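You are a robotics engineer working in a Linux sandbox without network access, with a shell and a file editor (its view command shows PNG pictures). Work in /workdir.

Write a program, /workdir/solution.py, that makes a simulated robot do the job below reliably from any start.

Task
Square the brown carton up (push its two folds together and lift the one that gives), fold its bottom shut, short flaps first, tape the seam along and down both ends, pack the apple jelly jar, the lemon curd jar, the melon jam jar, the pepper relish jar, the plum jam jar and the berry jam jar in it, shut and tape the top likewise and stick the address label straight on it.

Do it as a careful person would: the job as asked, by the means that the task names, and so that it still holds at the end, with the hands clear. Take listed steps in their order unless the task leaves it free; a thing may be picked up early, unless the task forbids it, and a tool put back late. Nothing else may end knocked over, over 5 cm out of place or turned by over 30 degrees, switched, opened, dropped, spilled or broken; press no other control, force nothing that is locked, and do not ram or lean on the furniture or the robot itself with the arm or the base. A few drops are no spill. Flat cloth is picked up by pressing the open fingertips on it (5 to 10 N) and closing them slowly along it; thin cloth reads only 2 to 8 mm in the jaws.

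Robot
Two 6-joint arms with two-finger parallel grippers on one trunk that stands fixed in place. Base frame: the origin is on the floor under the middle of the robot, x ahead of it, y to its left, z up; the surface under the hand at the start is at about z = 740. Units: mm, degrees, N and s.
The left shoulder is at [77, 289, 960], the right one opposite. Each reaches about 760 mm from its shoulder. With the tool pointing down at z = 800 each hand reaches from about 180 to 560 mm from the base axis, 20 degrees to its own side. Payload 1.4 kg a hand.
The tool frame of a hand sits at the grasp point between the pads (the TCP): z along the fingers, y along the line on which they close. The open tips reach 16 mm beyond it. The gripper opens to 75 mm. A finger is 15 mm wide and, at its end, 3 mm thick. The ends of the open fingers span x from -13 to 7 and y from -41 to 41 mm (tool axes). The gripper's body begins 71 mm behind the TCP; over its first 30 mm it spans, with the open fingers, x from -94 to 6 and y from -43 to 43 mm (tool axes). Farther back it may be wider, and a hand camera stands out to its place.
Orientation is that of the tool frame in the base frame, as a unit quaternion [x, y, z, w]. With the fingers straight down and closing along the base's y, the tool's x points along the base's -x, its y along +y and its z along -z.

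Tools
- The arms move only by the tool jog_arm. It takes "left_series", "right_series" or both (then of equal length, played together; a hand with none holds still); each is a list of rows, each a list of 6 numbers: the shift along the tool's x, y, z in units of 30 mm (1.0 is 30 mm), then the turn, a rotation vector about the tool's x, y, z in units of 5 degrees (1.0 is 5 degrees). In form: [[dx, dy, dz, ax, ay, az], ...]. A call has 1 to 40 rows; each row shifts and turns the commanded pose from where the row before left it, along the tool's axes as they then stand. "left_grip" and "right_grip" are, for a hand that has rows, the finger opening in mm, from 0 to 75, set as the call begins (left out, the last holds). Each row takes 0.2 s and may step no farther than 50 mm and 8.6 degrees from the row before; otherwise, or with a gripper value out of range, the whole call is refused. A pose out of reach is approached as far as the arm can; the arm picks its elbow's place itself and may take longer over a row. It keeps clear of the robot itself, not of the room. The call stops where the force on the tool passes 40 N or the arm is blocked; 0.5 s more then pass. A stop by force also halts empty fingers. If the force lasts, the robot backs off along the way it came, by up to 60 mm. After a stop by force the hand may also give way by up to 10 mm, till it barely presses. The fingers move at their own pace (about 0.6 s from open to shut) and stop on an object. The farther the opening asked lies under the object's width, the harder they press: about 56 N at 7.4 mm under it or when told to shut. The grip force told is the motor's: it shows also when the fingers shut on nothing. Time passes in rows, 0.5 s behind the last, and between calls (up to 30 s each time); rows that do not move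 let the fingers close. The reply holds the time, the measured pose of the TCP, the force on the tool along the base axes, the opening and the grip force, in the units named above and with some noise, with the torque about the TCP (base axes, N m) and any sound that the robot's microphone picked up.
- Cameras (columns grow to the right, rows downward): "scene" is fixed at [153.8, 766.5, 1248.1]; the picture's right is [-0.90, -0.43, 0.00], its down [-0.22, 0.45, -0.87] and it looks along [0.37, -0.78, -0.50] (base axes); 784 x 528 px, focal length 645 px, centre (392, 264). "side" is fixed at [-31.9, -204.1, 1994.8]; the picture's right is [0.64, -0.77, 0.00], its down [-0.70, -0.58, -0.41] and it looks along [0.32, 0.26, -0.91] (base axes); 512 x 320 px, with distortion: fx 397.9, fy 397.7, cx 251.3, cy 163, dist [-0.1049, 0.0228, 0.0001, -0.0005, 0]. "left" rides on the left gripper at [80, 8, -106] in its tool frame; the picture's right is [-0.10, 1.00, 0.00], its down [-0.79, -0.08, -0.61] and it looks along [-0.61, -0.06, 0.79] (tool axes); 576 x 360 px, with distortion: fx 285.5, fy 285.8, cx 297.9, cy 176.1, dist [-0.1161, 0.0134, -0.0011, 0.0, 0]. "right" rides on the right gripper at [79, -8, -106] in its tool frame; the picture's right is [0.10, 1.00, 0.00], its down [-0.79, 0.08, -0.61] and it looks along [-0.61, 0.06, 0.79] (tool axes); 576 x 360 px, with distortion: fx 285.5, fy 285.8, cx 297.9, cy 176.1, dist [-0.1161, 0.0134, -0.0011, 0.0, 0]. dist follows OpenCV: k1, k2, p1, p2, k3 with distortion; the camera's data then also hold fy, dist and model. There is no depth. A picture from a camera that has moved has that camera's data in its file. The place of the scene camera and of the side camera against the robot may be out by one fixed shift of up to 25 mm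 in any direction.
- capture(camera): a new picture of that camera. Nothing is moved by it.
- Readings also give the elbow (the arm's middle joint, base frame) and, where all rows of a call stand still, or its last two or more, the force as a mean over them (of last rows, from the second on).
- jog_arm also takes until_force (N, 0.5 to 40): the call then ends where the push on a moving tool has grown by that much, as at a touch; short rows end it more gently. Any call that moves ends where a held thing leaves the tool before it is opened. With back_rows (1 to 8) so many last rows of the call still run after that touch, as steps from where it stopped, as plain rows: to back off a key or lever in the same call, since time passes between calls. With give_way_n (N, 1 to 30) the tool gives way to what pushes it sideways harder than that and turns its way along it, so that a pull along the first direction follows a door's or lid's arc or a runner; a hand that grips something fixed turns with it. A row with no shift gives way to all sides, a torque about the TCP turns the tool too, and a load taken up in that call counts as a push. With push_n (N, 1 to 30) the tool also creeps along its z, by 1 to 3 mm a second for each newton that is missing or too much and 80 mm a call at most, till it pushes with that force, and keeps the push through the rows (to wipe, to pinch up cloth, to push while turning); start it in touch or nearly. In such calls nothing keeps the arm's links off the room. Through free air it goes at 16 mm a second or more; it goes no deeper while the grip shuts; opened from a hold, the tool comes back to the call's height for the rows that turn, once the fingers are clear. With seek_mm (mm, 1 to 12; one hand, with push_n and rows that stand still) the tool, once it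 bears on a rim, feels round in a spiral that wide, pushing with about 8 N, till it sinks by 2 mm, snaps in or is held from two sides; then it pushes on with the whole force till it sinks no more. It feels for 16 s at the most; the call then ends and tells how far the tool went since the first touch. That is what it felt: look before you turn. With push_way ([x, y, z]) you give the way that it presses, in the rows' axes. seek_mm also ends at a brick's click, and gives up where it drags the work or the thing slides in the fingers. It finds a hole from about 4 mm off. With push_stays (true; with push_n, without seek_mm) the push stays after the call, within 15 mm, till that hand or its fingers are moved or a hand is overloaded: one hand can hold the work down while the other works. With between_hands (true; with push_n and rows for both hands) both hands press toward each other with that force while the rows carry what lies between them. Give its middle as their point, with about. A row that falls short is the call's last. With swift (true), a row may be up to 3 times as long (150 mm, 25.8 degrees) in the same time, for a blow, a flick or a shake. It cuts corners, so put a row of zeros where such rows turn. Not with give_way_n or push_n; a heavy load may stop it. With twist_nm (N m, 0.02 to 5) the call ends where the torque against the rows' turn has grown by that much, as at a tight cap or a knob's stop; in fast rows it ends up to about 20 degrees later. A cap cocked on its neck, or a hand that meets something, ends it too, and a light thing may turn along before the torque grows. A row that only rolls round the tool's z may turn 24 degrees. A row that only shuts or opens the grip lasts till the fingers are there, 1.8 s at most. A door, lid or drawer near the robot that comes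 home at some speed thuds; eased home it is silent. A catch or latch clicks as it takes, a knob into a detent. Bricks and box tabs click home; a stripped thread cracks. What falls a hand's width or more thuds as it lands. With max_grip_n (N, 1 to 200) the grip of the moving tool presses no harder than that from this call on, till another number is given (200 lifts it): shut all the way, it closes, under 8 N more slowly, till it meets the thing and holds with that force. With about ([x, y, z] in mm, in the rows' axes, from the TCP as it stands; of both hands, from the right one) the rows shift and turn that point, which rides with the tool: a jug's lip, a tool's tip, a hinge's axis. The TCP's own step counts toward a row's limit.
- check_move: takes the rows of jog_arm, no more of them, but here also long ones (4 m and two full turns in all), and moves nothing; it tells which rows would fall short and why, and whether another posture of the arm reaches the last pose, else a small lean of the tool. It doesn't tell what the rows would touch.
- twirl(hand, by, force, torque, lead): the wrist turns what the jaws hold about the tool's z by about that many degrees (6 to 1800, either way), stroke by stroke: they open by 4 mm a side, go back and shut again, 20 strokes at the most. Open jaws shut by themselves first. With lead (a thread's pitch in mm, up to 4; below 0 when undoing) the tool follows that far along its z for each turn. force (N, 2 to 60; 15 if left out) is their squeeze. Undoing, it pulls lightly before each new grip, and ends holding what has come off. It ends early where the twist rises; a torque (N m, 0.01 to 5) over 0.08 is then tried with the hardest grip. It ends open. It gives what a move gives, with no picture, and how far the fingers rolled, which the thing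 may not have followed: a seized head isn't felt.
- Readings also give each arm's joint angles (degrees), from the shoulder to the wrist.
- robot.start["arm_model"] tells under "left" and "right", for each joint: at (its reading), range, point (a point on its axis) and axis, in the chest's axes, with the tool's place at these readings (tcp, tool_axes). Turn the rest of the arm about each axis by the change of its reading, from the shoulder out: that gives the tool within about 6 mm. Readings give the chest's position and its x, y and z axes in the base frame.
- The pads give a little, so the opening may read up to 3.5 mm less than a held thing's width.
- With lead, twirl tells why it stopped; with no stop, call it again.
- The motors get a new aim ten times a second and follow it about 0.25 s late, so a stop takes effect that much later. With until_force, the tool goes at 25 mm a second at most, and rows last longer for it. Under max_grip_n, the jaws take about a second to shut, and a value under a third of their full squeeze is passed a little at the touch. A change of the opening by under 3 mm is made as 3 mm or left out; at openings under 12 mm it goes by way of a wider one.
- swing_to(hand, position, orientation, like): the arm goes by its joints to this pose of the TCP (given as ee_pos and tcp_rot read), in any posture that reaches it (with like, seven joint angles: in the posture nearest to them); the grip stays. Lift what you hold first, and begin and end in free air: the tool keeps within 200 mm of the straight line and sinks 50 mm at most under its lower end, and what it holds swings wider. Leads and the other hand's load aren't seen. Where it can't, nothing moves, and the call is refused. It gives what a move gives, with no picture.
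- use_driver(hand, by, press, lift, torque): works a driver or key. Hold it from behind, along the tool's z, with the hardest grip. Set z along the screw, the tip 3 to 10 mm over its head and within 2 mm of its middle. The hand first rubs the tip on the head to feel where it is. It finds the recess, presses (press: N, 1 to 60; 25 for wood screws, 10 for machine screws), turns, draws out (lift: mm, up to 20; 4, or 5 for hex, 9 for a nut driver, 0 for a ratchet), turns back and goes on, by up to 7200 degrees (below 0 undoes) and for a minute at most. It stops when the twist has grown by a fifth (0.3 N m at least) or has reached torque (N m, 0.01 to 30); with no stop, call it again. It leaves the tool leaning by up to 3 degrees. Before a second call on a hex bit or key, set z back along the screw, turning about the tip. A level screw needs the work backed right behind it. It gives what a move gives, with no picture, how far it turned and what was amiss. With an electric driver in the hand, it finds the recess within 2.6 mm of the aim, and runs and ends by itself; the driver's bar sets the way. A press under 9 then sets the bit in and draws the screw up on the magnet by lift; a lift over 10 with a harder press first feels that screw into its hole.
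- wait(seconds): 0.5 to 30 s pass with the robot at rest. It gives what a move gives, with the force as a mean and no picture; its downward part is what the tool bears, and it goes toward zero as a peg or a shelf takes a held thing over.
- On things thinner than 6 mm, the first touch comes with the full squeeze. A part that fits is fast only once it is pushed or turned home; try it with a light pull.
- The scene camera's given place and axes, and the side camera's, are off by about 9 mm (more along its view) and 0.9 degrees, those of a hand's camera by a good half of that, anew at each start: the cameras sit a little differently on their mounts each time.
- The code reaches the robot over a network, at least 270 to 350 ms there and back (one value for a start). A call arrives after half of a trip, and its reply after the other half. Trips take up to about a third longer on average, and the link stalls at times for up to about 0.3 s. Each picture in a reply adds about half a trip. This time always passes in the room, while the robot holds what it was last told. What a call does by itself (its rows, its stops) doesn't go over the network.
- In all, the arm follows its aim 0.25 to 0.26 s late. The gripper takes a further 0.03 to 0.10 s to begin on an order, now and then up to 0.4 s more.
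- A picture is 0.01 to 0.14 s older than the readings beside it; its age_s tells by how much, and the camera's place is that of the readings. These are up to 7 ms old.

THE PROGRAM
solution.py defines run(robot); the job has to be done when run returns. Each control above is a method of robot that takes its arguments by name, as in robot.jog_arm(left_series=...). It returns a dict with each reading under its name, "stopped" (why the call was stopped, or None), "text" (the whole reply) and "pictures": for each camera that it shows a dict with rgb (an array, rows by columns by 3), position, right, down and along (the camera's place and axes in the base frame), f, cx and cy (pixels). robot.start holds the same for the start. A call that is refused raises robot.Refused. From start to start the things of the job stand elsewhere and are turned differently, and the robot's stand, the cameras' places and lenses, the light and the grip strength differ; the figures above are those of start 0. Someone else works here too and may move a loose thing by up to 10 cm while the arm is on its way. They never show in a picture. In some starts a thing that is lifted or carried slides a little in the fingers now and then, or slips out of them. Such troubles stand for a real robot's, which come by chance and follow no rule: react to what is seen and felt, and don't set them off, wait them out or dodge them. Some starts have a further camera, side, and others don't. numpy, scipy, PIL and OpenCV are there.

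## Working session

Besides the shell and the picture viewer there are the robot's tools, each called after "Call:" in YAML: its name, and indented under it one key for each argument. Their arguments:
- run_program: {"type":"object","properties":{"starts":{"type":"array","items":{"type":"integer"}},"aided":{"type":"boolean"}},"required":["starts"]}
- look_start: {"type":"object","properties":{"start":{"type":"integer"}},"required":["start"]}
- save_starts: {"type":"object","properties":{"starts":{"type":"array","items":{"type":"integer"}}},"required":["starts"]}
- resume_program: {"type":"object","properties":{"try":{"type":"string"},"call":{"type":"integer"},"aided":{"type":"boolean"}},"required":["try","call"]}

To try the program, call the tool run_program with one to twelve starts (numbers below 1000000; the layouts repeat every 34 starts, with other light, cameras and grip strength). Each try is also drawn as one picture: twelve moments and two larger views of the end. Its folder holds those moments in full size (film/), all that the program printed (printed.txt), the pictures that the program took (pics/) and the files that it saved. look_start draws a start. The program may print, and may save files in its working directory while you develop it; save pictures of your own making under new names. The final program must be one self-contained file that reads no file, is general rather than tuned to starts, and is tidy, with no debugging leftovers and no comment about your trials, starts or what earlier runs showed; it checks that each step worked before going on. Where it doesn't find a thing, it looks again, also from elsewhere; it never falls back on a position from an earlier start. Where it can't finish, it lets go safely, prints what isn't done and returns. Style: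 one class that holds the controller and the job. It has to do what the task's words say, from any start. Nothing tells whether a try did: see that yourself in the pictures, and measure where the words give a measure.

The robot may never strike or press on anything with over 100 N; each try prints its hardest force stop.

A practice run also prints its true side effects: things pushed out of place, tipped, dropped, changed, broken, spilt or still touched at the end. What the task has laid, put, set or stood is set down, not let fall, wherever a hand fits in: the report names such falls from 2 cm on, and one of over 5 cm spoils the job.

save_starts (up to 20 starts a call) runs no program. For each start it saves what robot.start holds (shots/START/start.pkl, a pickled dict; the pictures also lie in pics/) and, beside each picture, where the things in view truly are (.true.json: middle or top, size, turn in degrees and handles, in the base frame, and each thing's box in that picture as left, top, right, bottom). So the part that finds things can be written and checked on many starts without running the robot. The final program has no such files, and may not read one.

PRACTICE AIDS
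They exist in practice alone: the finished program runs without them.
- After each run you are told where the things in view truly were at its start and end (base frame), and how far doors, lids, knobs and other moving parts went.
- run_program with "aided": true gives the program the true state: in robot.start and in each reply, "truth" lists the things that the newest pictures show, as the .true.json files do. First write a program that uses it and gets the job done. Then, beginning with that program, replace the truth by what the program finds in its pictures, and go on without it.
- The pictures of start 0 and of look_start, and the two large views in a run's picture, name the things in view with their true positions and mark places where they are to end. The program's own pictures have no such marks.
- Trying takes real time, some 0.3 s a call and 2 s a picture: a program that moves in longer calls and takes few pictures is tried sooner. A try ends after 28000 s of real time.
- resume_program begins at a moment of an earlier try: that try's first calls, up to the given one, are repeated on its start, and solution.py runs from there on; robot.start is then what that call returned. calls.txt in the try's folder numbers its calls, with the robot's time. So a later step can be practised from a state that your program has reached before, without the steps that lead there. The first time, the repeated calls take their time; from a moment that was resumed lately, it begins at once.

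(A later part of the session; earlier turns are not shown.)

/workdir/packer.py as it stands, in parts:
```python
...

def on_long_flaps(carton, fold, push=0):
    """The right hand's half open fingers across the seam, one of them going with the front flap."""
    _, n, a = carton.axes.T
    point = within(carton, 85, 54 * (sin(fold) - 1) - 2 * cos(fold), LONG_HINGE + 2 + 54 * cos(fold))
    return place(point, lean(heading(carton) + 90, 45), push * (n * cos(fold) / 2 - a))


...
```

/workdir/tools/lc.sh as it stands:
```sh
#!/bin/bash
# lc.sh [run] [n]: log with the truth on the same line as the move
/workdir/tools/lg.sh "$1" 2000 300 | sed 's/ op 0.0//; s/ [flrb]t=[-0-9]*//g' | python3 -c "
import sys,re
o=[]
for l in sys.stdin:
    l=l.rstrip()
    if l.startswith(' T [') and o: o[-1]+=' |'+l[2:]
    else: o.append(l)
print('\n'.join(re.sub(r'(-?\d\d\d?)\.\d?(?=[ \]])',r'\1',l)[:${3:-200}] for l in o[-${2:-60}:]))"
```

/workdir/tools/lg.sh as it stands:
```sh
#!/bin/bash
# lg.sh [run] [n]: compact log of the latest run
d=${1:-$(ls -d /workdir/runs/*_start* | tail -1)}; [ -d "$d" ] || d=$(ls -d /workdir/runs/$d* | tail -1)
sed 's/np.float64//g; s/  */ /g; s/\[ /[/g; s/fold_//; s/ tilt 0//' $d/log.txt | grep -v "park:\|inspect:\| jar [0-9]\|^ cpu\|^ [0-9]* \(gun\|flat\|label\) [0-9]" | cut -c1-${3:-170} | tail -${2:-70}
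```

```bash
cd /workdir; tools/lc.sh "" 200 250 | awk 'NR>19' | sed 's/ op [0-9.]*//g; s/long_flaps//; s/ corner 8[78]//g; s/ lb=[89][90] rb=[89][90]//g' | cut -c1-150
```

```text
 370 nip:1690 l [466 101 989] miss [-1.7 -0. 0.5]
 371 nip:1690 l [467 101 989] miss [-0.4 -0.4 0.9]
 372 nip:1691 l [469 61 971] miss [-1.4 -0. 4.2]
 373 take:1442 l [469 61 971] miss [-1.4 -0.1 3.7]
 373 take left carton's flap 2.6 miss [-1.4 -0.1 3.7]
 374 :1762 l [469 61 971] miss [-1.5 -0.2 3.7] | [400 -29 865] yaw 0.6 bb=6 fb=0 lb=99 rb=97
 376 :1762 l [459 62 969] miss [-1.7 1.3 4.2] | [399 -28 866 ] yaw 1.1 bb=15 fb=0 lb=99 rb=98
 378 :1762 l [449 62 966] miss [-2.3 1.4 4.6] | [399 -28 865] yaw 1.1 bb=27 fb=0 lb=99 rb=98
 380 :1762 l [440 62 960] miss [-3.3 1.4 4.3] | [399 -28 865] yaw 1.3 bb=39 fb=0 lb=99 rb=98
 382 :1762 l [432 62 952] miss [-3.7 1.4 3.4] | [400 -28 865] yaw 1.0 bb=51 fb=0 lb=99 rb=98
 384 :1762 l [426 62 943 ] miss [-5. 1.4 2.6] | [400 -28 865] yaw 1.0 bb=62 fb=0 lb=99 rb=98
 386 :1762 l [422 62 933] miss [-5.5 1.7 2.3] | [400 -28 865] yaw 1.0 bb=74 fb=0 lb=99 rb=98
 388 front_flap:1744 r [377 -29 931] miss [2.7 -0.1 -4.5] | [400 -28 865] yaw 1.1 bb=74 fb=0 lb=98 rb=98
 390 front_flap:1744 r [376 -46 1024 ] miss [1.4 -1.5 3. ] | [400 -28 865] yaw 1.1 bb=74 fb=0 lb=98 rb=98
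 392 front_flap:1745 r [288 5.6 1016] miss [-3.4 2.7 -1.5] | [399 -28 865] yaw 1.3 bb=74 fb=0 lb=97 rb=97
 394 front_flap:1745 r [289 4.4 980] miss [-2.5 1.6 0.5] | [399 -28 865] yaw 1.3 bb=75 fb=0 lb=97 rb=97
 396 front_flap:1745 r [290 4.1 980] miss [-1.2 1.2 0.1] | [399 -28 865] yaw 1.3 bb=75 fb=0 lb=97 rb=97
 398 front_flap:1745 r [292 0.7 979] miss [0.9 -2.2 -0.4] | [399 -28 865] yaw 1.3 bb=75 fb=0 lb=97 rb=97
 400 front_flap:1747 r [380 2.9 927 ] miss [-4.2 -1.3 2.1] l [422 62 932 ] miss [-5.4 1.1 1.1] | [402 -28 865] yaw 1.8 bb=75 fb=90
 402 front_flap:1749 r [375 1.9 942] miss [-2.7 -2.1 -5.5] | [402 -28 865] yaw 1.8 tilt 1 bb=75 fb=70
 404 front_flap:1749 r [360 1.9 965] miss [0.2 -1.9 -2.6] | [402 -29 865] yaw 1.6 bb=75 fb=48
 406 front_flap:1749 r [335 0.6 983] miss [-1.1 -2.9 -4.2] | [402 -29 865] yaw 1.7 bb=75 fb=48
 408 :1767 r [387 -116 983] miss [3. -2. -3.] | [402 -29 866] yaw 1.8 bb=75 fb=48
 410 :1767 r [381 -116 987] miss [-2.9 -2.1 1.2] | [402 -29 866] yaw 1.8 bb=75 fb=48
 412 :1767 r [385 -114 989] miss [1.1 -0.3 3.2] | [402 -29 866] yaw 1.8 bb=75 fb=48
 414 :1768 r [386 -112 958] miss [-0. 1.8 2.4] | [402 -29 866 ] yaw 1.8 bb=75 fb=48
 416 :1768 r [390 -112 946] miss [-1.4 1.9 -2.2] | [402 -29 866 ] yaw 1.7 bb=75 fb=64
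 418 :1768 r [402 -114 940] miss [6.6 0.4 -1.1] | [402 -29 866] yaw 1.7 bb=76 fb=76
 420 :1768 r [407 -113 938] miss [8.8 0.8 3.4] | [402 -29 866] yaw 1.7 bb=76 fb=79
 422 :1769 l [422 61 930] miss [-5.1 0.4 -0.3] | [402 -29 866] yaw 1.8 bb=77 fb=80
 424 release:1449 l [422 61 931 ] miss [-5.1 0.2 0. ]
 425 :1771 l [400 104 939] miss [-3.5 0.1 2.2]
 426 :1772 r [409 -113 927] miss [8.6 0.6 0.2] | [402 -29 865] yaw 1.8 bb=89 fb=90
 428 :1772 r [410 -113 927] miss [8.9 1.2 7.8] | [402 -29 865] yaw 1.8 bb=89 fb=90
 T end [402 -29 865] yaw 1.8 bb=89 fb=90
MARK 8 call 431 t 967.2
== 8 tack the bottom
 432 approach:1405 l [343 463 821] miss [1.4 -0.1 2.1]
 433 approach:1405 l [341 463 819] miss [-0.7 0.4 -0.4]
 434 locate gun 24 True [402 443 -29] moved [-3. -2.5 0.4] err [4.1 -1.2 0.2]
 435 take_gun:1781 l [336 460 745] miss [-2. 0. 0.4]
 436 take_gun:1781 l [339 463 745] miss [0.9 2.7 0.9]
 437 take_gun:1781 l [336 460 743] miss [-1.8 -0.1 -1.1]
 438 take:1442 l [337 460 743] miss [-0.9 0.3 -1.3]
 438 take left gun 21 miss [-1.9 -0.3 -2.2]
 439 take_gun:1784 l [338 460 762] miss [-0.1 0.3 -1.9] | [402 -30 865] yaw 1.8 bb=89 fb=90 rb=90
 441 tack:1841 l [401 187 980 ] miss [4.4 -3. 3.5] | [402 -30 865] yaw 1.8 bb=88 fb=90 rb=90
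 443 tack:1842 l [397 117 966 ] miss [-0.9 -3. -5.5] | [402 -30 865] yaw 1.8 bb=88 fb=90 rb=90
 445 tack:1842 l [396 -12 949] miss [-3.6 -3.3 -5.1] | [402 -30 865] yaw 1.8 bb=88 fb=90 rb=90
 447 tack:1842 l [398 -10 951] miss [-1. -1.4 -2.8] | [402 -30 865] yaw 1.8 bb=88 fb=90 rb=90
 449 tack:1842 l [400 -12 955] miss [0.6 -3. 1. ] | [402 -30 865] yaw 1.9 bb=88 fb=90 rb=90
 451 roll_on_top:1823 l [397 -3. 928] miss [-2.7 6.3 -2.9] | [402 -30 865] yaw 1.9 bb=90 fb=90 rb=90
 453 roll_on_top:1823 l [398 -4.8 928] miss [-1.1 4.5 -0.1] | [402 -30 865] yaw 1.9 bb=90 fb=90 rb=90
 454 feel {'left': 3.1}
 !! 455 ['heard: rip']
 455 roll_on_top:1825 l [398 -5.9 929 ] miss [-1.1 3.4 0.6] | [402 -30 865] yaw 1.9 bb=90 fb=90 rb=90
 !! 457 ['heard: rip, rip']
 457 roll_on_top:1825 l [397 54 929] miss [-1. -4.6 1.3] | [402 -30 865] yaw 1.7 bb=90 fb=90 rb=90
 459 roll_on_top:1826 l [400 58 929] miss [1.7 -3.8 -1. ] | [402 -30 865] yaw 1.9 bb=90 fb=90 rb=90
 461 tack:1844 l [400 77 946] miss [2.2 -3. 0.2] | [402 -30 865] yaw 1.9 bb=90 fb=90 rb=90
 !! 463 ['heard: snap']
 463 tack:1844 l [402 209 964] miss [5.4 -1.3 8.4] | [402 -30 865] yaw 1.9 bb=90 fb=90 rb=90
 465 tack:1845 r [407 -110 925] miss [6.4 3.6 5.9] | [402 -30 865] yaw 1.7 bb=90 fb=90 rb=90
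 467 tack:1845 r [401 -112 992] miss [-0.2 2.1 2.4] | [402 -30 865] yaw 1.7 bb=90 fb=90
 T end [402 -30 865] yaw 1.7 bb=90 fb=90
MARK 9 call 470 t 1031.7
== 9 tape the bottom | [402 -30 865] yaw 1.7 bb=90 fb=90 | [402 -30 865] yaw 1.7 bb=90 fb=90
 476 carton 36 0.61
 E 476 track [401 -28 866] yaw 2.2 [90 90 92 90 ]
 T track [402 -30 865] yaw 1.7 bb=90 fb=90
 477 tape:1852 r [344 -24 944] miss [0.3 1.6 -1.2] | [402 -29 865] yaw 1.7 bb=90 fb=90
 479 tape:1852 r [345 -25 945 ] miss [0.4 -0. -0.5] | [402 -29 865] yaw 1.7 bb=90 fb=90
 481 tape:1853 r [344 -26 922] miss [-0.2 -0.6 1.8] | [402 -29 865] yaw 1.7 tilt 1 bb=90 fb=90
 483 tape:1853 r [344 -26 922] miss [-0.2 -0.6 0. ] | [402 -29 865] yaw 1.7 tilt 1 bb=90 fb=90
 484 feel {'right': -1.8}
 485 tape:1856 r [344 -25 922] miss [-0.3 0.3 -0.1] | [402 -29 865] yaw 1.7 bb=90 fb=90
 487 tape:1857 l [414 119 965] miss [3.3 -2.9 -0.8] | [402 -29 865] yaw 1.6 bb=90 fb=90
 489 tape:1857 l [416 -30 963] miss [0.1 -3. 1.9] | [402 -29 865] yaw 1.7 bb=90 fb=90
 491 tape:1857 l [403 -172 956] miss [-3.7 -2.4 2.2] | [402 -29 865] yaw 1.7 bb=90 fb=90
 493 tape:1857 l [404 -175 922 ] miss [-2.8 -5.4 0.5] | [402 -29 865] yaw 1.7 bb=90 fb=90
 !! 495 ['left hand out of reach, approached as far as the arm can: row 2 (row 2: the arm would meet the other arm; short by 6.0 mm and 0.0 degrees)',
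 495 TROUBLE tape the bottom a place was out of reach
 at ['tape:1857', 'go:1045', 'move:1025', 'play:1013']
 T trouble [401 -29 865] yaw 1.6 bb=90 fb=90
```

```bash
cd /workdir; ls; wc -l src/*
```

```text
__pycache__
build.sh
dev.py
exp
exp1.py
lib.py
old
packer.py
pics
runs
shots
solution.py
src
start0
tmp
tools
vis.py
   183 src/10_geometry.py
    28 src/20_model.py
    99 src/30_shapes.py
   120 src/33_things.py
   240 src/36_vision.py
    23 src/38_kinds.py
   198 src/39_poses.py
   249 src/40_motion.py
   239 src/50_seeing.py
    56 src/55_watching.py
   144 src/60_jars.py
   106 src/65_opening.py
   182 src/70_shutting.py
   124 src/75_turning.py
    60 src/80_job.py
  2051 total
```

```bash
cd /workdir; cat src/70*; cat src/39*
```

```text
    # ------------------------------------------------------------ folding the flaps

    def nip(self, hand, way):
        self.travel(hand, backed(way, 45), grip=32, exact=True)
        self.go(hand, way, step=8)
        self.take(hand, "carton's flap", 2.6)

    def fold_short_flap(self, flap):
        """One hand holds the front flap; the other pushes the carton square and the short flap well in."""
        hand, holder = HANDS[flap], HANDS[1 - flap]
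        self.track("right")
        self.park(hand)
        self.nip(holder, nip_front(holder, self.carton))
        goal = sheared(self.work_spot(self.carton.lower[0]), self.carton.corner)._replace(upper=self.carton.upper)
        if np.linalg.norm(goal.centre - self.carton.centre) > 20 or abs(heading(self.carton)) > 3:
            self.tow(holder, goal)
        square = sheared(self.carton, 90)

        def pushing(corner, fold, push=0, squaring=0, off=0):
            """With two fingertips on it, the flap and its wall stay in line with the hand."""
            return on_flap(sheared(square, corner), flap, fold, np.interp(fold, (0, 90), (45, 24)), 62,
                           np.interp(fold, (35, 70), (-6, 0)), off, push, -square.axes[:, 0] * squaring)
        first = min(self.carton.corner, 90)
        self.travel(hand, pushing(first, 0, off=30), grip=48, exact=True)
        stages = [(0, 0, 1), (65, 4, 2), (80, 8, 2.5), (90, 15, 3), (90, 30, 3.5), (90, 50, 4), (90, 70, 4, 1)]
        self.go(hand, *(pushing(max(first, corner), *stage) for corner, *stage in stages), step=6)
        for squaring in (2, 4, 0, 5.5, -2):
            self.go(hand, pushing(90, 82, 4, squaring), pushing(90, 100, 4, squaring), step=6)
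            reached = self.miss(hand)[2] < 10 and np.linalg.norm(self.miss(hand)) < 18
            if reached:
                self.go(hand, pushing(90, 112, 4, 1), pushing(90, 124, 4), step=6)
                break
        self.go(hand, *(pushing(90, fold) for fold in (100, 85, 70, 50, 30)), pushing(90, 20, off=30), step=8)
        self.release(holder, 32)
        self.go(holder, backed(self.way[holder], 50))
        self.carton = folded(square, flap, 66) if reached else self.carton
        self.require(reached, "a short flap does not go down")

    def hold_short_flaps(self):
        """The left hand presses the left flap down, and the right one's open fingers take over both short flaps."""
        carton = self.carton
        holding = [on_flap(carton, LEFT, fold, 64, 30, 15, off, push, slant=20)
                   for fold, off, push in ((45, 25, 0), (60, 0, 0), (80, 0, 3), (90, 0, 5))]
        self.travel("left", holding[0], grip=0, exact=True)
        self.go("left", *holding[1:], step=6)
        self.travel("right", on_short_flaps(carton, 80, 18), grip=75)
        self.go("right", on_short_flaps(carton, 50, 15), exact=True)
        self.go("right", *(on_short_flaps(carton, *stage) for stage in ((24, 9, 1), (13, 4, 2.5), (3, 0, 4))), step=5)
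        self.carton = folded(folded(carton, LEFT, 85), RIGHT, 85)
        self.go("left", self.shifted("left", (0, 10, 15)), self.shifted("left", (0, 70, 45)), step=10)

    def fold_front_flap(self):
        """While the left hand holds the carton, the right one leaves the short flaps and pushes the front flap down."""
        carton, hold, n = self.carton, self.way["left"], self.carton.axes[:, 1]

        def pushing(fold, push=0, off=0):
            return on_flap(carton, FRONT, fold, np.interp(fold, (0, 90), (35, 22)), 62, -30, off, push)
        self.go("right", on_short_flaps(carton, 20), on_short_flaps(carton, 105, 15))
        self.go("right", raised(pushing(0, off=22), 38), pushing(0, off=22), grip=50, exact=True)
        ways = [pushing(*stage) for stage in ((0, 1), (8, 3), (18, 5), (30, 6), (48, 6.5), (65, 8), (80, 8), (92, 9))]
        self.move({"right": ways, "left": [hold._replace(force=hold.force - 0.8 * n * (way.force @ n)) for way in ways]}, step=6)
        reached = self.miss("right")[2] < 10
        self.go("right", pushing(70, 2), pushing(45), pushing(40, off=25), step=6)
        self.require(reached, "the front flap does not go down")
        self.carton = folded(carton, FRONT, 49)

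    def fold_long_flaps(self):
        """The left hand turns the back flap over the short ones and holds the carton by it, till
        the right one has folded the front flap and holds both shut."""
        self.park("left")
        self.track("right")
        front, back = np.maximum(self.carton.upper[FRONT:], 6)
        if front < 25:
            self.hold_short_flaps()
        self.nip("left", nip_back(self.carton, back))
        self.go("left", *(nip_back(self.carton, fold, fold / 28) for fold in np.linspace(back, 75, 7)), step=6)
        self.carton = folded(self.carton, BACK, 45)
        if front < 25:
            self.fold_front_flap()
        carton = self.carton
        self.travel("right", raised(on_long_flaps(carton, 45), 28), grip=44, exact=True)
        self.go("right", *(on_long_flaps(carton, *stage) for stage in ((48, 0), (58, 3), (66, 6), (74, 8))), step=5)
        self.go("left", nip_back(carton, 75))
        self.release("left", 14)
        self.go("left", backed(self.way["left"], 50))
        self.go("right", on_long_flaps(carton, 82, 11), on_long_flaps(carton, 90, 14), step=5)
        self.carton = carton._replace(upper=vec(89, 89, 50, 50))
        self.require(abs(self.miss("right")[2]) < 9 and np.linalg.norm(self.miss("right")) < 15, "the long flaps do not go down")

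    # ------------------------------------------------------------ taping

    def take_gun(self, grasp):
        self.approach("left", "gun", lambda gun: raised(on_gun(gun, grasp), 75), 75)
        way = on_gun(self.places["gun"], grasp)
        self.go("left", raised(way, 45), way, step=10, exact=True)
        self.take("left", "gun", 21.8, 3.8, grasp.R.T @ (vec(20, 0, GUN_MIDDLE) - grasp.p),
                  moved(GUN_BALLS, -grasp.R.T @ grasp.p, grasp.R.T))
        self.go("left", raised(way, 20), step=8)

    def put_gun(self, gun, grasp):
        way = on_gun(gun, grasp)
        self.travel("left", raised(way, 20), exact=True)
        self.set_down("left", way, 75)
        self.places["gun"] = gun
        self.go("left", raised(way, 75))

    def ready_gun(self):
        """Lay the gun so that the left hand can take it the way it is used, away from the carton."""
        self.park("right")
        self.seek("left", "gun")
        if self.gun_home is None:
            self.gun_home = self.places["gun"]
        room, edge = self.room("left", 75, ["gun", "table"]), self.places["table edge"][0]
        hub = vec(*self.gun_home[:2], 0) + rz(self.gun_home[2]) @ HUB
        beside = np.vstack([moved(hand_balls("left", 50), *clasp("left", vec(390, -20, 815), 0, roll, 30)[:2]) for roll in (-30, 60)])

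        def merit(gun):
            ways = [raised(on_gun(gun, grasp), up) for grasp in (GUN_CARRY, GUN_USE) for up in (0, 75)]
            blocks = placed_blocks(KINDS["gun"].solid, vec(*gun[:2], 0), rz(gun[2]))
            return min(room(*ways), self.room_for(blocks, ["gun"]), 12) + min(block_gap(beside, stacked(blocks)), CLEAR) / 10
        guns = [vec(*(vec(x, y, 0) - rz(yaw) @ HUB)[:2], yaw) for x, y, yaw in
                product(np.arange(edge + 70, 580, 30), hub[1] - np.arange(0, 100, 30), range(-100, -19, 10))]
        gun = max(guns, key=lambda gun: merit(gun) - np.linalg.norm(gun - self.gun_home) / 200)
        self.take_gun(GUN_CARRY)
        self.put_gun(gun, GUN_CARRY)

    def return_gun(self):
        self.take_gun(GUN_CARRY)
        self.put_gun(self.gun_home, GUN_CARRY)
        self.seek("left", "gun")
        off = self.places["gun"] - self.gun_home
        self.require(np.linalg.norm(off[:2]) < 25 and abs(wrap(off[2])) < 12, "the gun is not back in its place")

    def roll_on_top(self, start, end):
        """Press the roller on the seam and draw it along."""
        carton = self.carton
        sunk = self.feel({"left": rolling(carton, start, ON_TOP, 18, -3 * Z)})["left"]
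        self.require(abs(sunk) < 15, "the gun did not come down on the seam")
        self.go("left", *(rolling(carton, along, ON_TOP - sunk, 18, -5.5 * Z) for along in (start, end)), step=6)
        self.go("left", rolling(carton, end - 4, ON_TOP - sunk + 2, 18))

    def roll_on_end(self, hand, heights, slope, hold):
        """Press the roller on the end wall at that hand's side and draw it along, while the right hand holds the carton."""
        carton, side = self.carton, SIDE[hand]
        for up, push in ((heights[0], 1.5), (heights[0], 4.5), (heights[1], 4.5), (heights[1], 0)):
            way = rolling(carton, -side * ON_END, up, slope, X * side * push)
            self.move({"left": [way], "right": [hold._replace(force=hold.force - way.force / 2)]}, step=3.5)

    def tack(self):
        """A short strip of tape keeps the long flaps shut when the right hand leaves them."""
        if not self.way["right"].force.any():
            self.fold_long_flaps()
        self.take_gun(GUN_USE)
        carton = self.carton
        self.travel("left", rolling(carton, -220, 110, 15))
        self.go("left", rolling(carton, -150, 105, 18), rolling(carton, -20, 88, 18), exact=True)
        self.roll_on_top(-20, -88)
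        self.go("left", rolling(carton, -110, 80, 18), rolling(carton, -240, 90, 15), step=8)
        self.go("right", on_long_flaps(carton, 90), raised(on_long_flaps(carton, 90), 70), step=8)
        self.carton = carton._replace(upper=np.full(4, 90.0))

    def tape(self):
        """One strip up the right end, along the seam and down the left end."""
        self.track("right")
        carton = self.carton
        self.travel("right", on_front_edge(carton, 25), grip=0, exact=True)
        sunk = self.feel({"right": on_front_edge(carton, 0, -3 * Z)})["right"]
        self.require(abs(sunk) < 12, "the hand did not come down on the carton")
        hold = on_front_edge(carton, -sunk, -9 * Z)
        self.go("right", hold)
        self.go("left", *(rolling(carton, *stage) for stage in ((-150, 100, 15, NONE, 15), (0, 95, 15, NONE, 15), (142, 88, 20),
                                                                (142, 55, 12), (136, 8, 10))), exact=True)
        self.roll_on_end("right", (8, 42), 10, hold)
        self.go("left", rolling(carton, 128, 74, 14), rolling(carton, 100, 74, 18), step=5)
        self.roll_on_top(97, -88)
        self.go("left", rolling(carton, -105, 75, 25), rolling(carton, -130, 70, 40), rolling(carton, -132, 38, 50), step=5)
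        self.roll_on_end("left", (36, 8), 50, hold)
        self.go("left", rolling(carton, -230, 30, 30), rolling(carton, -260, 110, 15), step=10)
        self.go("right", on_front_edge(carton, 0), on_front_edge(carton, 60), step=8)
        self.park("right")
        self.put_gun(self.places["gun"], GUN_USE)


# ---------------------------------------------------------------- how the hands meet the things

PAD = vec(-3, 0, 0)
NIP = vec(-3, 0, 8)
KNUCKLE = vec(-3, 0, 13)
ROLLER = vec(141.5, -50.5, GUN_MIDDLE)
ON_TOP, ON_END = LONG_HINGE + 13.5, LONG / 2 + 16  # the roller's axis on the shut carton, from the carton's middle
ASIDE = -410.0  # jars wait to the right of this y
ABOUT_JAR = 68  # the opening with which the fingers go about a jar
CARRY_HEIGHT = TABLE + 35  # where a jar is held to be moved on the table
# The folds give only when pushed at the level of their creases. With the outer finger on the table,
# the inner one is at that height above it when the hand has that tilt and opening.
AT_FOLD = {"left": (4.0, 24, 4.0), "right": (8.7, 20, 19.4)}
# The hand on the gun's handle, in the gun's axes: as it can be taken where it lies, and as it is used.
GUN_CARRY = Way(vec(-68, -17, GUN_MIDDLE - 4), lean(0, 24))
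GUN_USE = Way(vec(-65, -17, GUN_MIDDLE - 8), ry(-15) @ DOWN @ rz(180))
GUN_BALLS = vec([-135, -17, 0, 22], [-45, -17, 0, 22], [105, -25, 0, 28], [141, -50, -14, 15], [141, -50, 14, 15],
                *[(33 + 30 * cos(a), 8 + 30 * sin(a), 0, 29) for a in range(0, 360, 60)]) + (0, 0, GUN_MIDDLE, 0)
# Where the jars go: along the carton, the TCP's place across it, the hand's tilt along and across it,
# and the height at which the jar is held.
Slot = namedtuple("Slot", "along across tilt side hold")
SLOTS = [Slot(along, across, tilt, side, hold) for along, tilt, hold in ((-73, 40, 772), (68, 3, 780), (-5, 0, 778))
         for across, side in ((-23, -13), (28, 18))]


def stretch(spot):
    """How far a spot on the table is from the right arm's foot."""
    return np.linalg.norm((spot - shoulder("right"))[:2])


def raised(way, by):
    return way._replace(p=way.p + Z * by, force=NONE)


def backed(way, by):
    return way._replace(p=way.p - way.R[:, 2] * by, force=NONE)


def over(way, share=1.0):
    """Above and behind a way point, where the hand's camera sees what the hand is going for."""
    return raised(backed(way, 40 * share), 40 * share)


def stepped(places):
    """A path through places (x, y, yaw) in short steps."""
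    return np.vstack([places[0], *(np.linspace(a, b, 2 + int(np.linalg.norm((b - a) * (1, 1, 3)) / 15))[1:]
                                   for a, b in zip(places, places[1:]))])


def heading(carton):
    """The azimuth of the direction across the carton's length."""
    return atan(carton.axes[0, 0], -carton.axes[1, 0])


def within(carton, along, across, up):
    return carton.centre + carton.axes @ vec(along, across, up)


def aimed(azimuth, tilt, x):
    """The axes of a tool that is tilted toward an azimuth, with its x as near as may be to a direction."""
    z = lean(azimuth, tilt)[:, 2]
    return frame(z, cross(z, x))


def sheared(carton, corner):
    """The carton with another corner angle and its front wall where it was."""
    shift = vec(cos(corner) - cos(carton.corner), sin(corner) - sin(carton.corner), 0) * SHORT / 2
    return carton._replace(centre=within(carton, *shift), corner=corner)


def folded(carton, flap, fold):
    return carton._replace(upper=np.where(np.arange(4) == flap, fold, carton.upper))


def at_fold(hand, flat, inward, up, lean_more=0, squeeze=0, press=0):
    """A fingertip at a crease of the flat carton, or some way inward of it and above it."""
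    (height, tilt, opening), side = AT_FOLD[hand], SIDE[hand]
    R = rz(flat[2]) @ rx(-side * (tilt + lean_more)) @ ry(-np.interp(flat[0], (400, 520), (0, 25))) @ DOWN
    outward = rz(flat[2]) @ Y * side
    point = vec(*flat[:2], TABLE + height + up) + outward * ((LONG + SHORT) / 2 - inward)
    return place(point, R, -outward * squeeze - Z * press, (4, -side * (opening / 2 + 3), 16))


def opening_shift(flat):
    """How far the carton slides to the right as it opens, to stay within the right hand's reach."""
    return np.clip(flat[1] - 70, 0, 150)


def opening_ways(flat, corner, squeeze=0, felt=None):
    """Both hands at the folds of the carton opened that far; felt tells where they met the folds."""
    (left, left_up), (right, right_up) = ((felt or {}).get(hand, (0, 0)) for hand in HANDS)
    shift, climb = np.interp(corner, (55, 90), (0, opening_shift(flat))), np.interp(corner, (45, 58), (0, 12))
    rise, hard = SHORT * sin(corner) - np.interp(corner, (50, 90), (0, 12)), max(squeeze - 12, 0)
    return {"left": at_fold("left", flat, left + shift + climb * cos(corner) / max(sin(corner), 0.5), left_up + climb,
                            np.interp(corner, (60, 90), (0, 10)), squeeze - hard / 2, 0.7 * hard),
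            "right": at_fold("right", flat, right - shift + SHORT * (1 - cos(corner)) * (1 - min(hard, 3) / 5), right_up + rise,
                             np.interp(corner, (10, 23, 50, 90), (0, 22, 22, 10)), squeeze, hard / 5)}


def opened(flat):
    """The lying carton as it springs back after the opening."""
    return resting(sheared(flat_carton(*(flat - opening_shift(flat) * Y)), 44))


def on_flap(carton, flap, fold, tilt, up=62, along=0, off=0, push=0, extra=NONE, slant=0):
    """Fingertips on an upper flap, side by side along its crease."""
    (middle, out, level), a = walls(carton)[flap], carton.axes[:, 2]
    rising, inward = a * cos(fold) - out * sin(fold), -out * cos(fold) - a * sin(fold)
    hinge = middle + a * (SHORT_HINGE, LONG_HINGE)[flap // 2] + level * along
    R = aimed(atan(-out[1], -out[0]) + slant, tilt, out)
    return place(hinge + rising * up - inward * (9 + off), R, inward * push + extra, KNUCKLE)


def nip_front(hand, carton):
    """The fingers about the top of the front flap, on the hand's own side."""
    (middle, _, e), (_, n, a) = walls(carton)[FRONT], carton.axes.T
    side = SIDE[hand]
    R = turn(-side * 33 * n) @ frame(-a, side * n)
    aside = np.interp(90 + side * (carton.corner - 90), (42, 80), (46, 70))
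    return place(middle - e * side * aside + a * (LONG_HINGE + FLAP - 19), R, at=NIP)


def nip_upper(carton, bend=0):
    """The right hand's fingers about the flap of the wall that is uppermost in the lying carton."""
    (middle, _, e), (_, n, a) = walls(carton)[BACK], carton.axes.T
    R = turn(-bend * e) @ turn(30 * n) @ frame(-a, -n)
    return place(middle - e * 30 + a * (LONG_HINGE + FLAP - 22), R, at=NIP)


def nip_back(carton, fold, press=0):
    """The left hand's fingers about the left end of the back flap, with their flat sides toward the seam."""
    e, n, a = carton.axes.T
    rising = a * cos(fold) - n * sin(fold)
    z = e * cos(28) - rising * sin(28)
    return place(within(carton, -90, (SHORT + CARD) / 2, LONG_HINGE) + rising * 50, frame(z, cross(z, rising)), -a * press, NIP)


def on_short_flaps(carton, height, along=0, push=0):
    """The right hand's open fingers, one on each short flap."""
    e, _, a = carton.axes.T
    return place(within(carton, along, -25, SHORT_HINGE + 2 + height), turn(20 * e) @ frame(-a, -e), -a * push)


def on_long_flaps(carton, fold, push=0):
    """The right hand's half open fingers across the seam, one of them going with the front flap."""
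    _, n, a = carton.axes.T
    point = within(carton, 85, 54 * (sin(fold) - 1) - 2 * cos(fold), LONG_HINGE + 2 + 54 * cos(fold))
    return place(point, lean(heading(carton) + 90, 45), push * (n * cos(fold) / 2 - a))


def on_front_edge(carton, height, force=NONE):
    """The right hand's shut fingers on the shut carton, laid low to leave the seam free."""
    return place(within(carton, -5, -57, LONG_HINGE + 2.5 + height), lean(heading(carton) - 12, 73, -100), force)


def on_gun(gun, grasp):
    return Way(vec(*gun[:2], 0) + rz(gun[2]) @ grasp.p, rz(gun[2]) @ grasp.R)


def rolling(carton, along, up, slope, force=NONE, across=0):
    """The left hand with the gun's roller at a place of the carton and its nose sloping to the right."""
    e, _, a = carton.axes.T
    nose, keel = e * sin(slope) - a * cos(slope), e * cos(slope) + a * sin(slope)
    R = np.column_stack([nose, keel, cross(nose, keel)]) @ GUN_USE.R
    return place(within(carton, along, across, up), R, carton.axes @ force, GUN_USE.R.T @ (ROLLER - GUN_USE.p))


def clasp(hand, pivot, azimuth, roll, off=0, push=0):
    """Open fingertips against the end wall on the hand's side, rolled about the carton's length."""
    inward, under = rz(azimuth) @ -Y * SIDE[hand], rz(azimuth) @ ry(-roll) @ -Z
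    z, x = inward * cos(12) + under * sin(12), under * cos(12) - inward * sin(12)
    return place(pivot - inward * (LONG / 2 + CARD + off), frame(z, cross(z, x)), inward * push, (-8, 0, 16))


def on_jar(spot, azimuth, tilt, height):
    """The fingers about a jar; a hand that lies low takes it nearer to its tips."""
    return place(vec(*spot[:2], height), lean(azimuth, tilt), at=PAD + Z * np.interp(tilt, (45, 63, 65), (0, 11, 20)))


def in_carton(carton, along, across, height, tilt, side=0):
    """The right hand with a jar in the open carton."""
    R = turn(side * carton.axes[:, 0]) @ lean(heading(carton) + 90, tilt)
    return place(vec(*within(carton, along, across, 0)[:2], height), R, at=PAD)


def into_slot(carton, slot):
    """The way down to a jar's slot, with the wrist and the camera clear of the flaps."""
    entry, tilt = min(slot.along, 30) + 15 * (slot.along < -30), max(slot.tilt, 15)
    return [in_carton(carton, entry, 0, 975, tilt), in_carton(carton, entry, 0, 935, tilt),
            in_carton(carton, slot.along, 0, 850, slot.tilt),
            *(in_carton(carton, slot.along, slot.across, slot.hold + up, slot.tilt, slot.side) for up in (38, 12))]


def level_hand(point, azimuth):
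    """The right hand nearly level, with its fingers one above the other."""
    return place(point, lean(azimuth, 57, 90))
```

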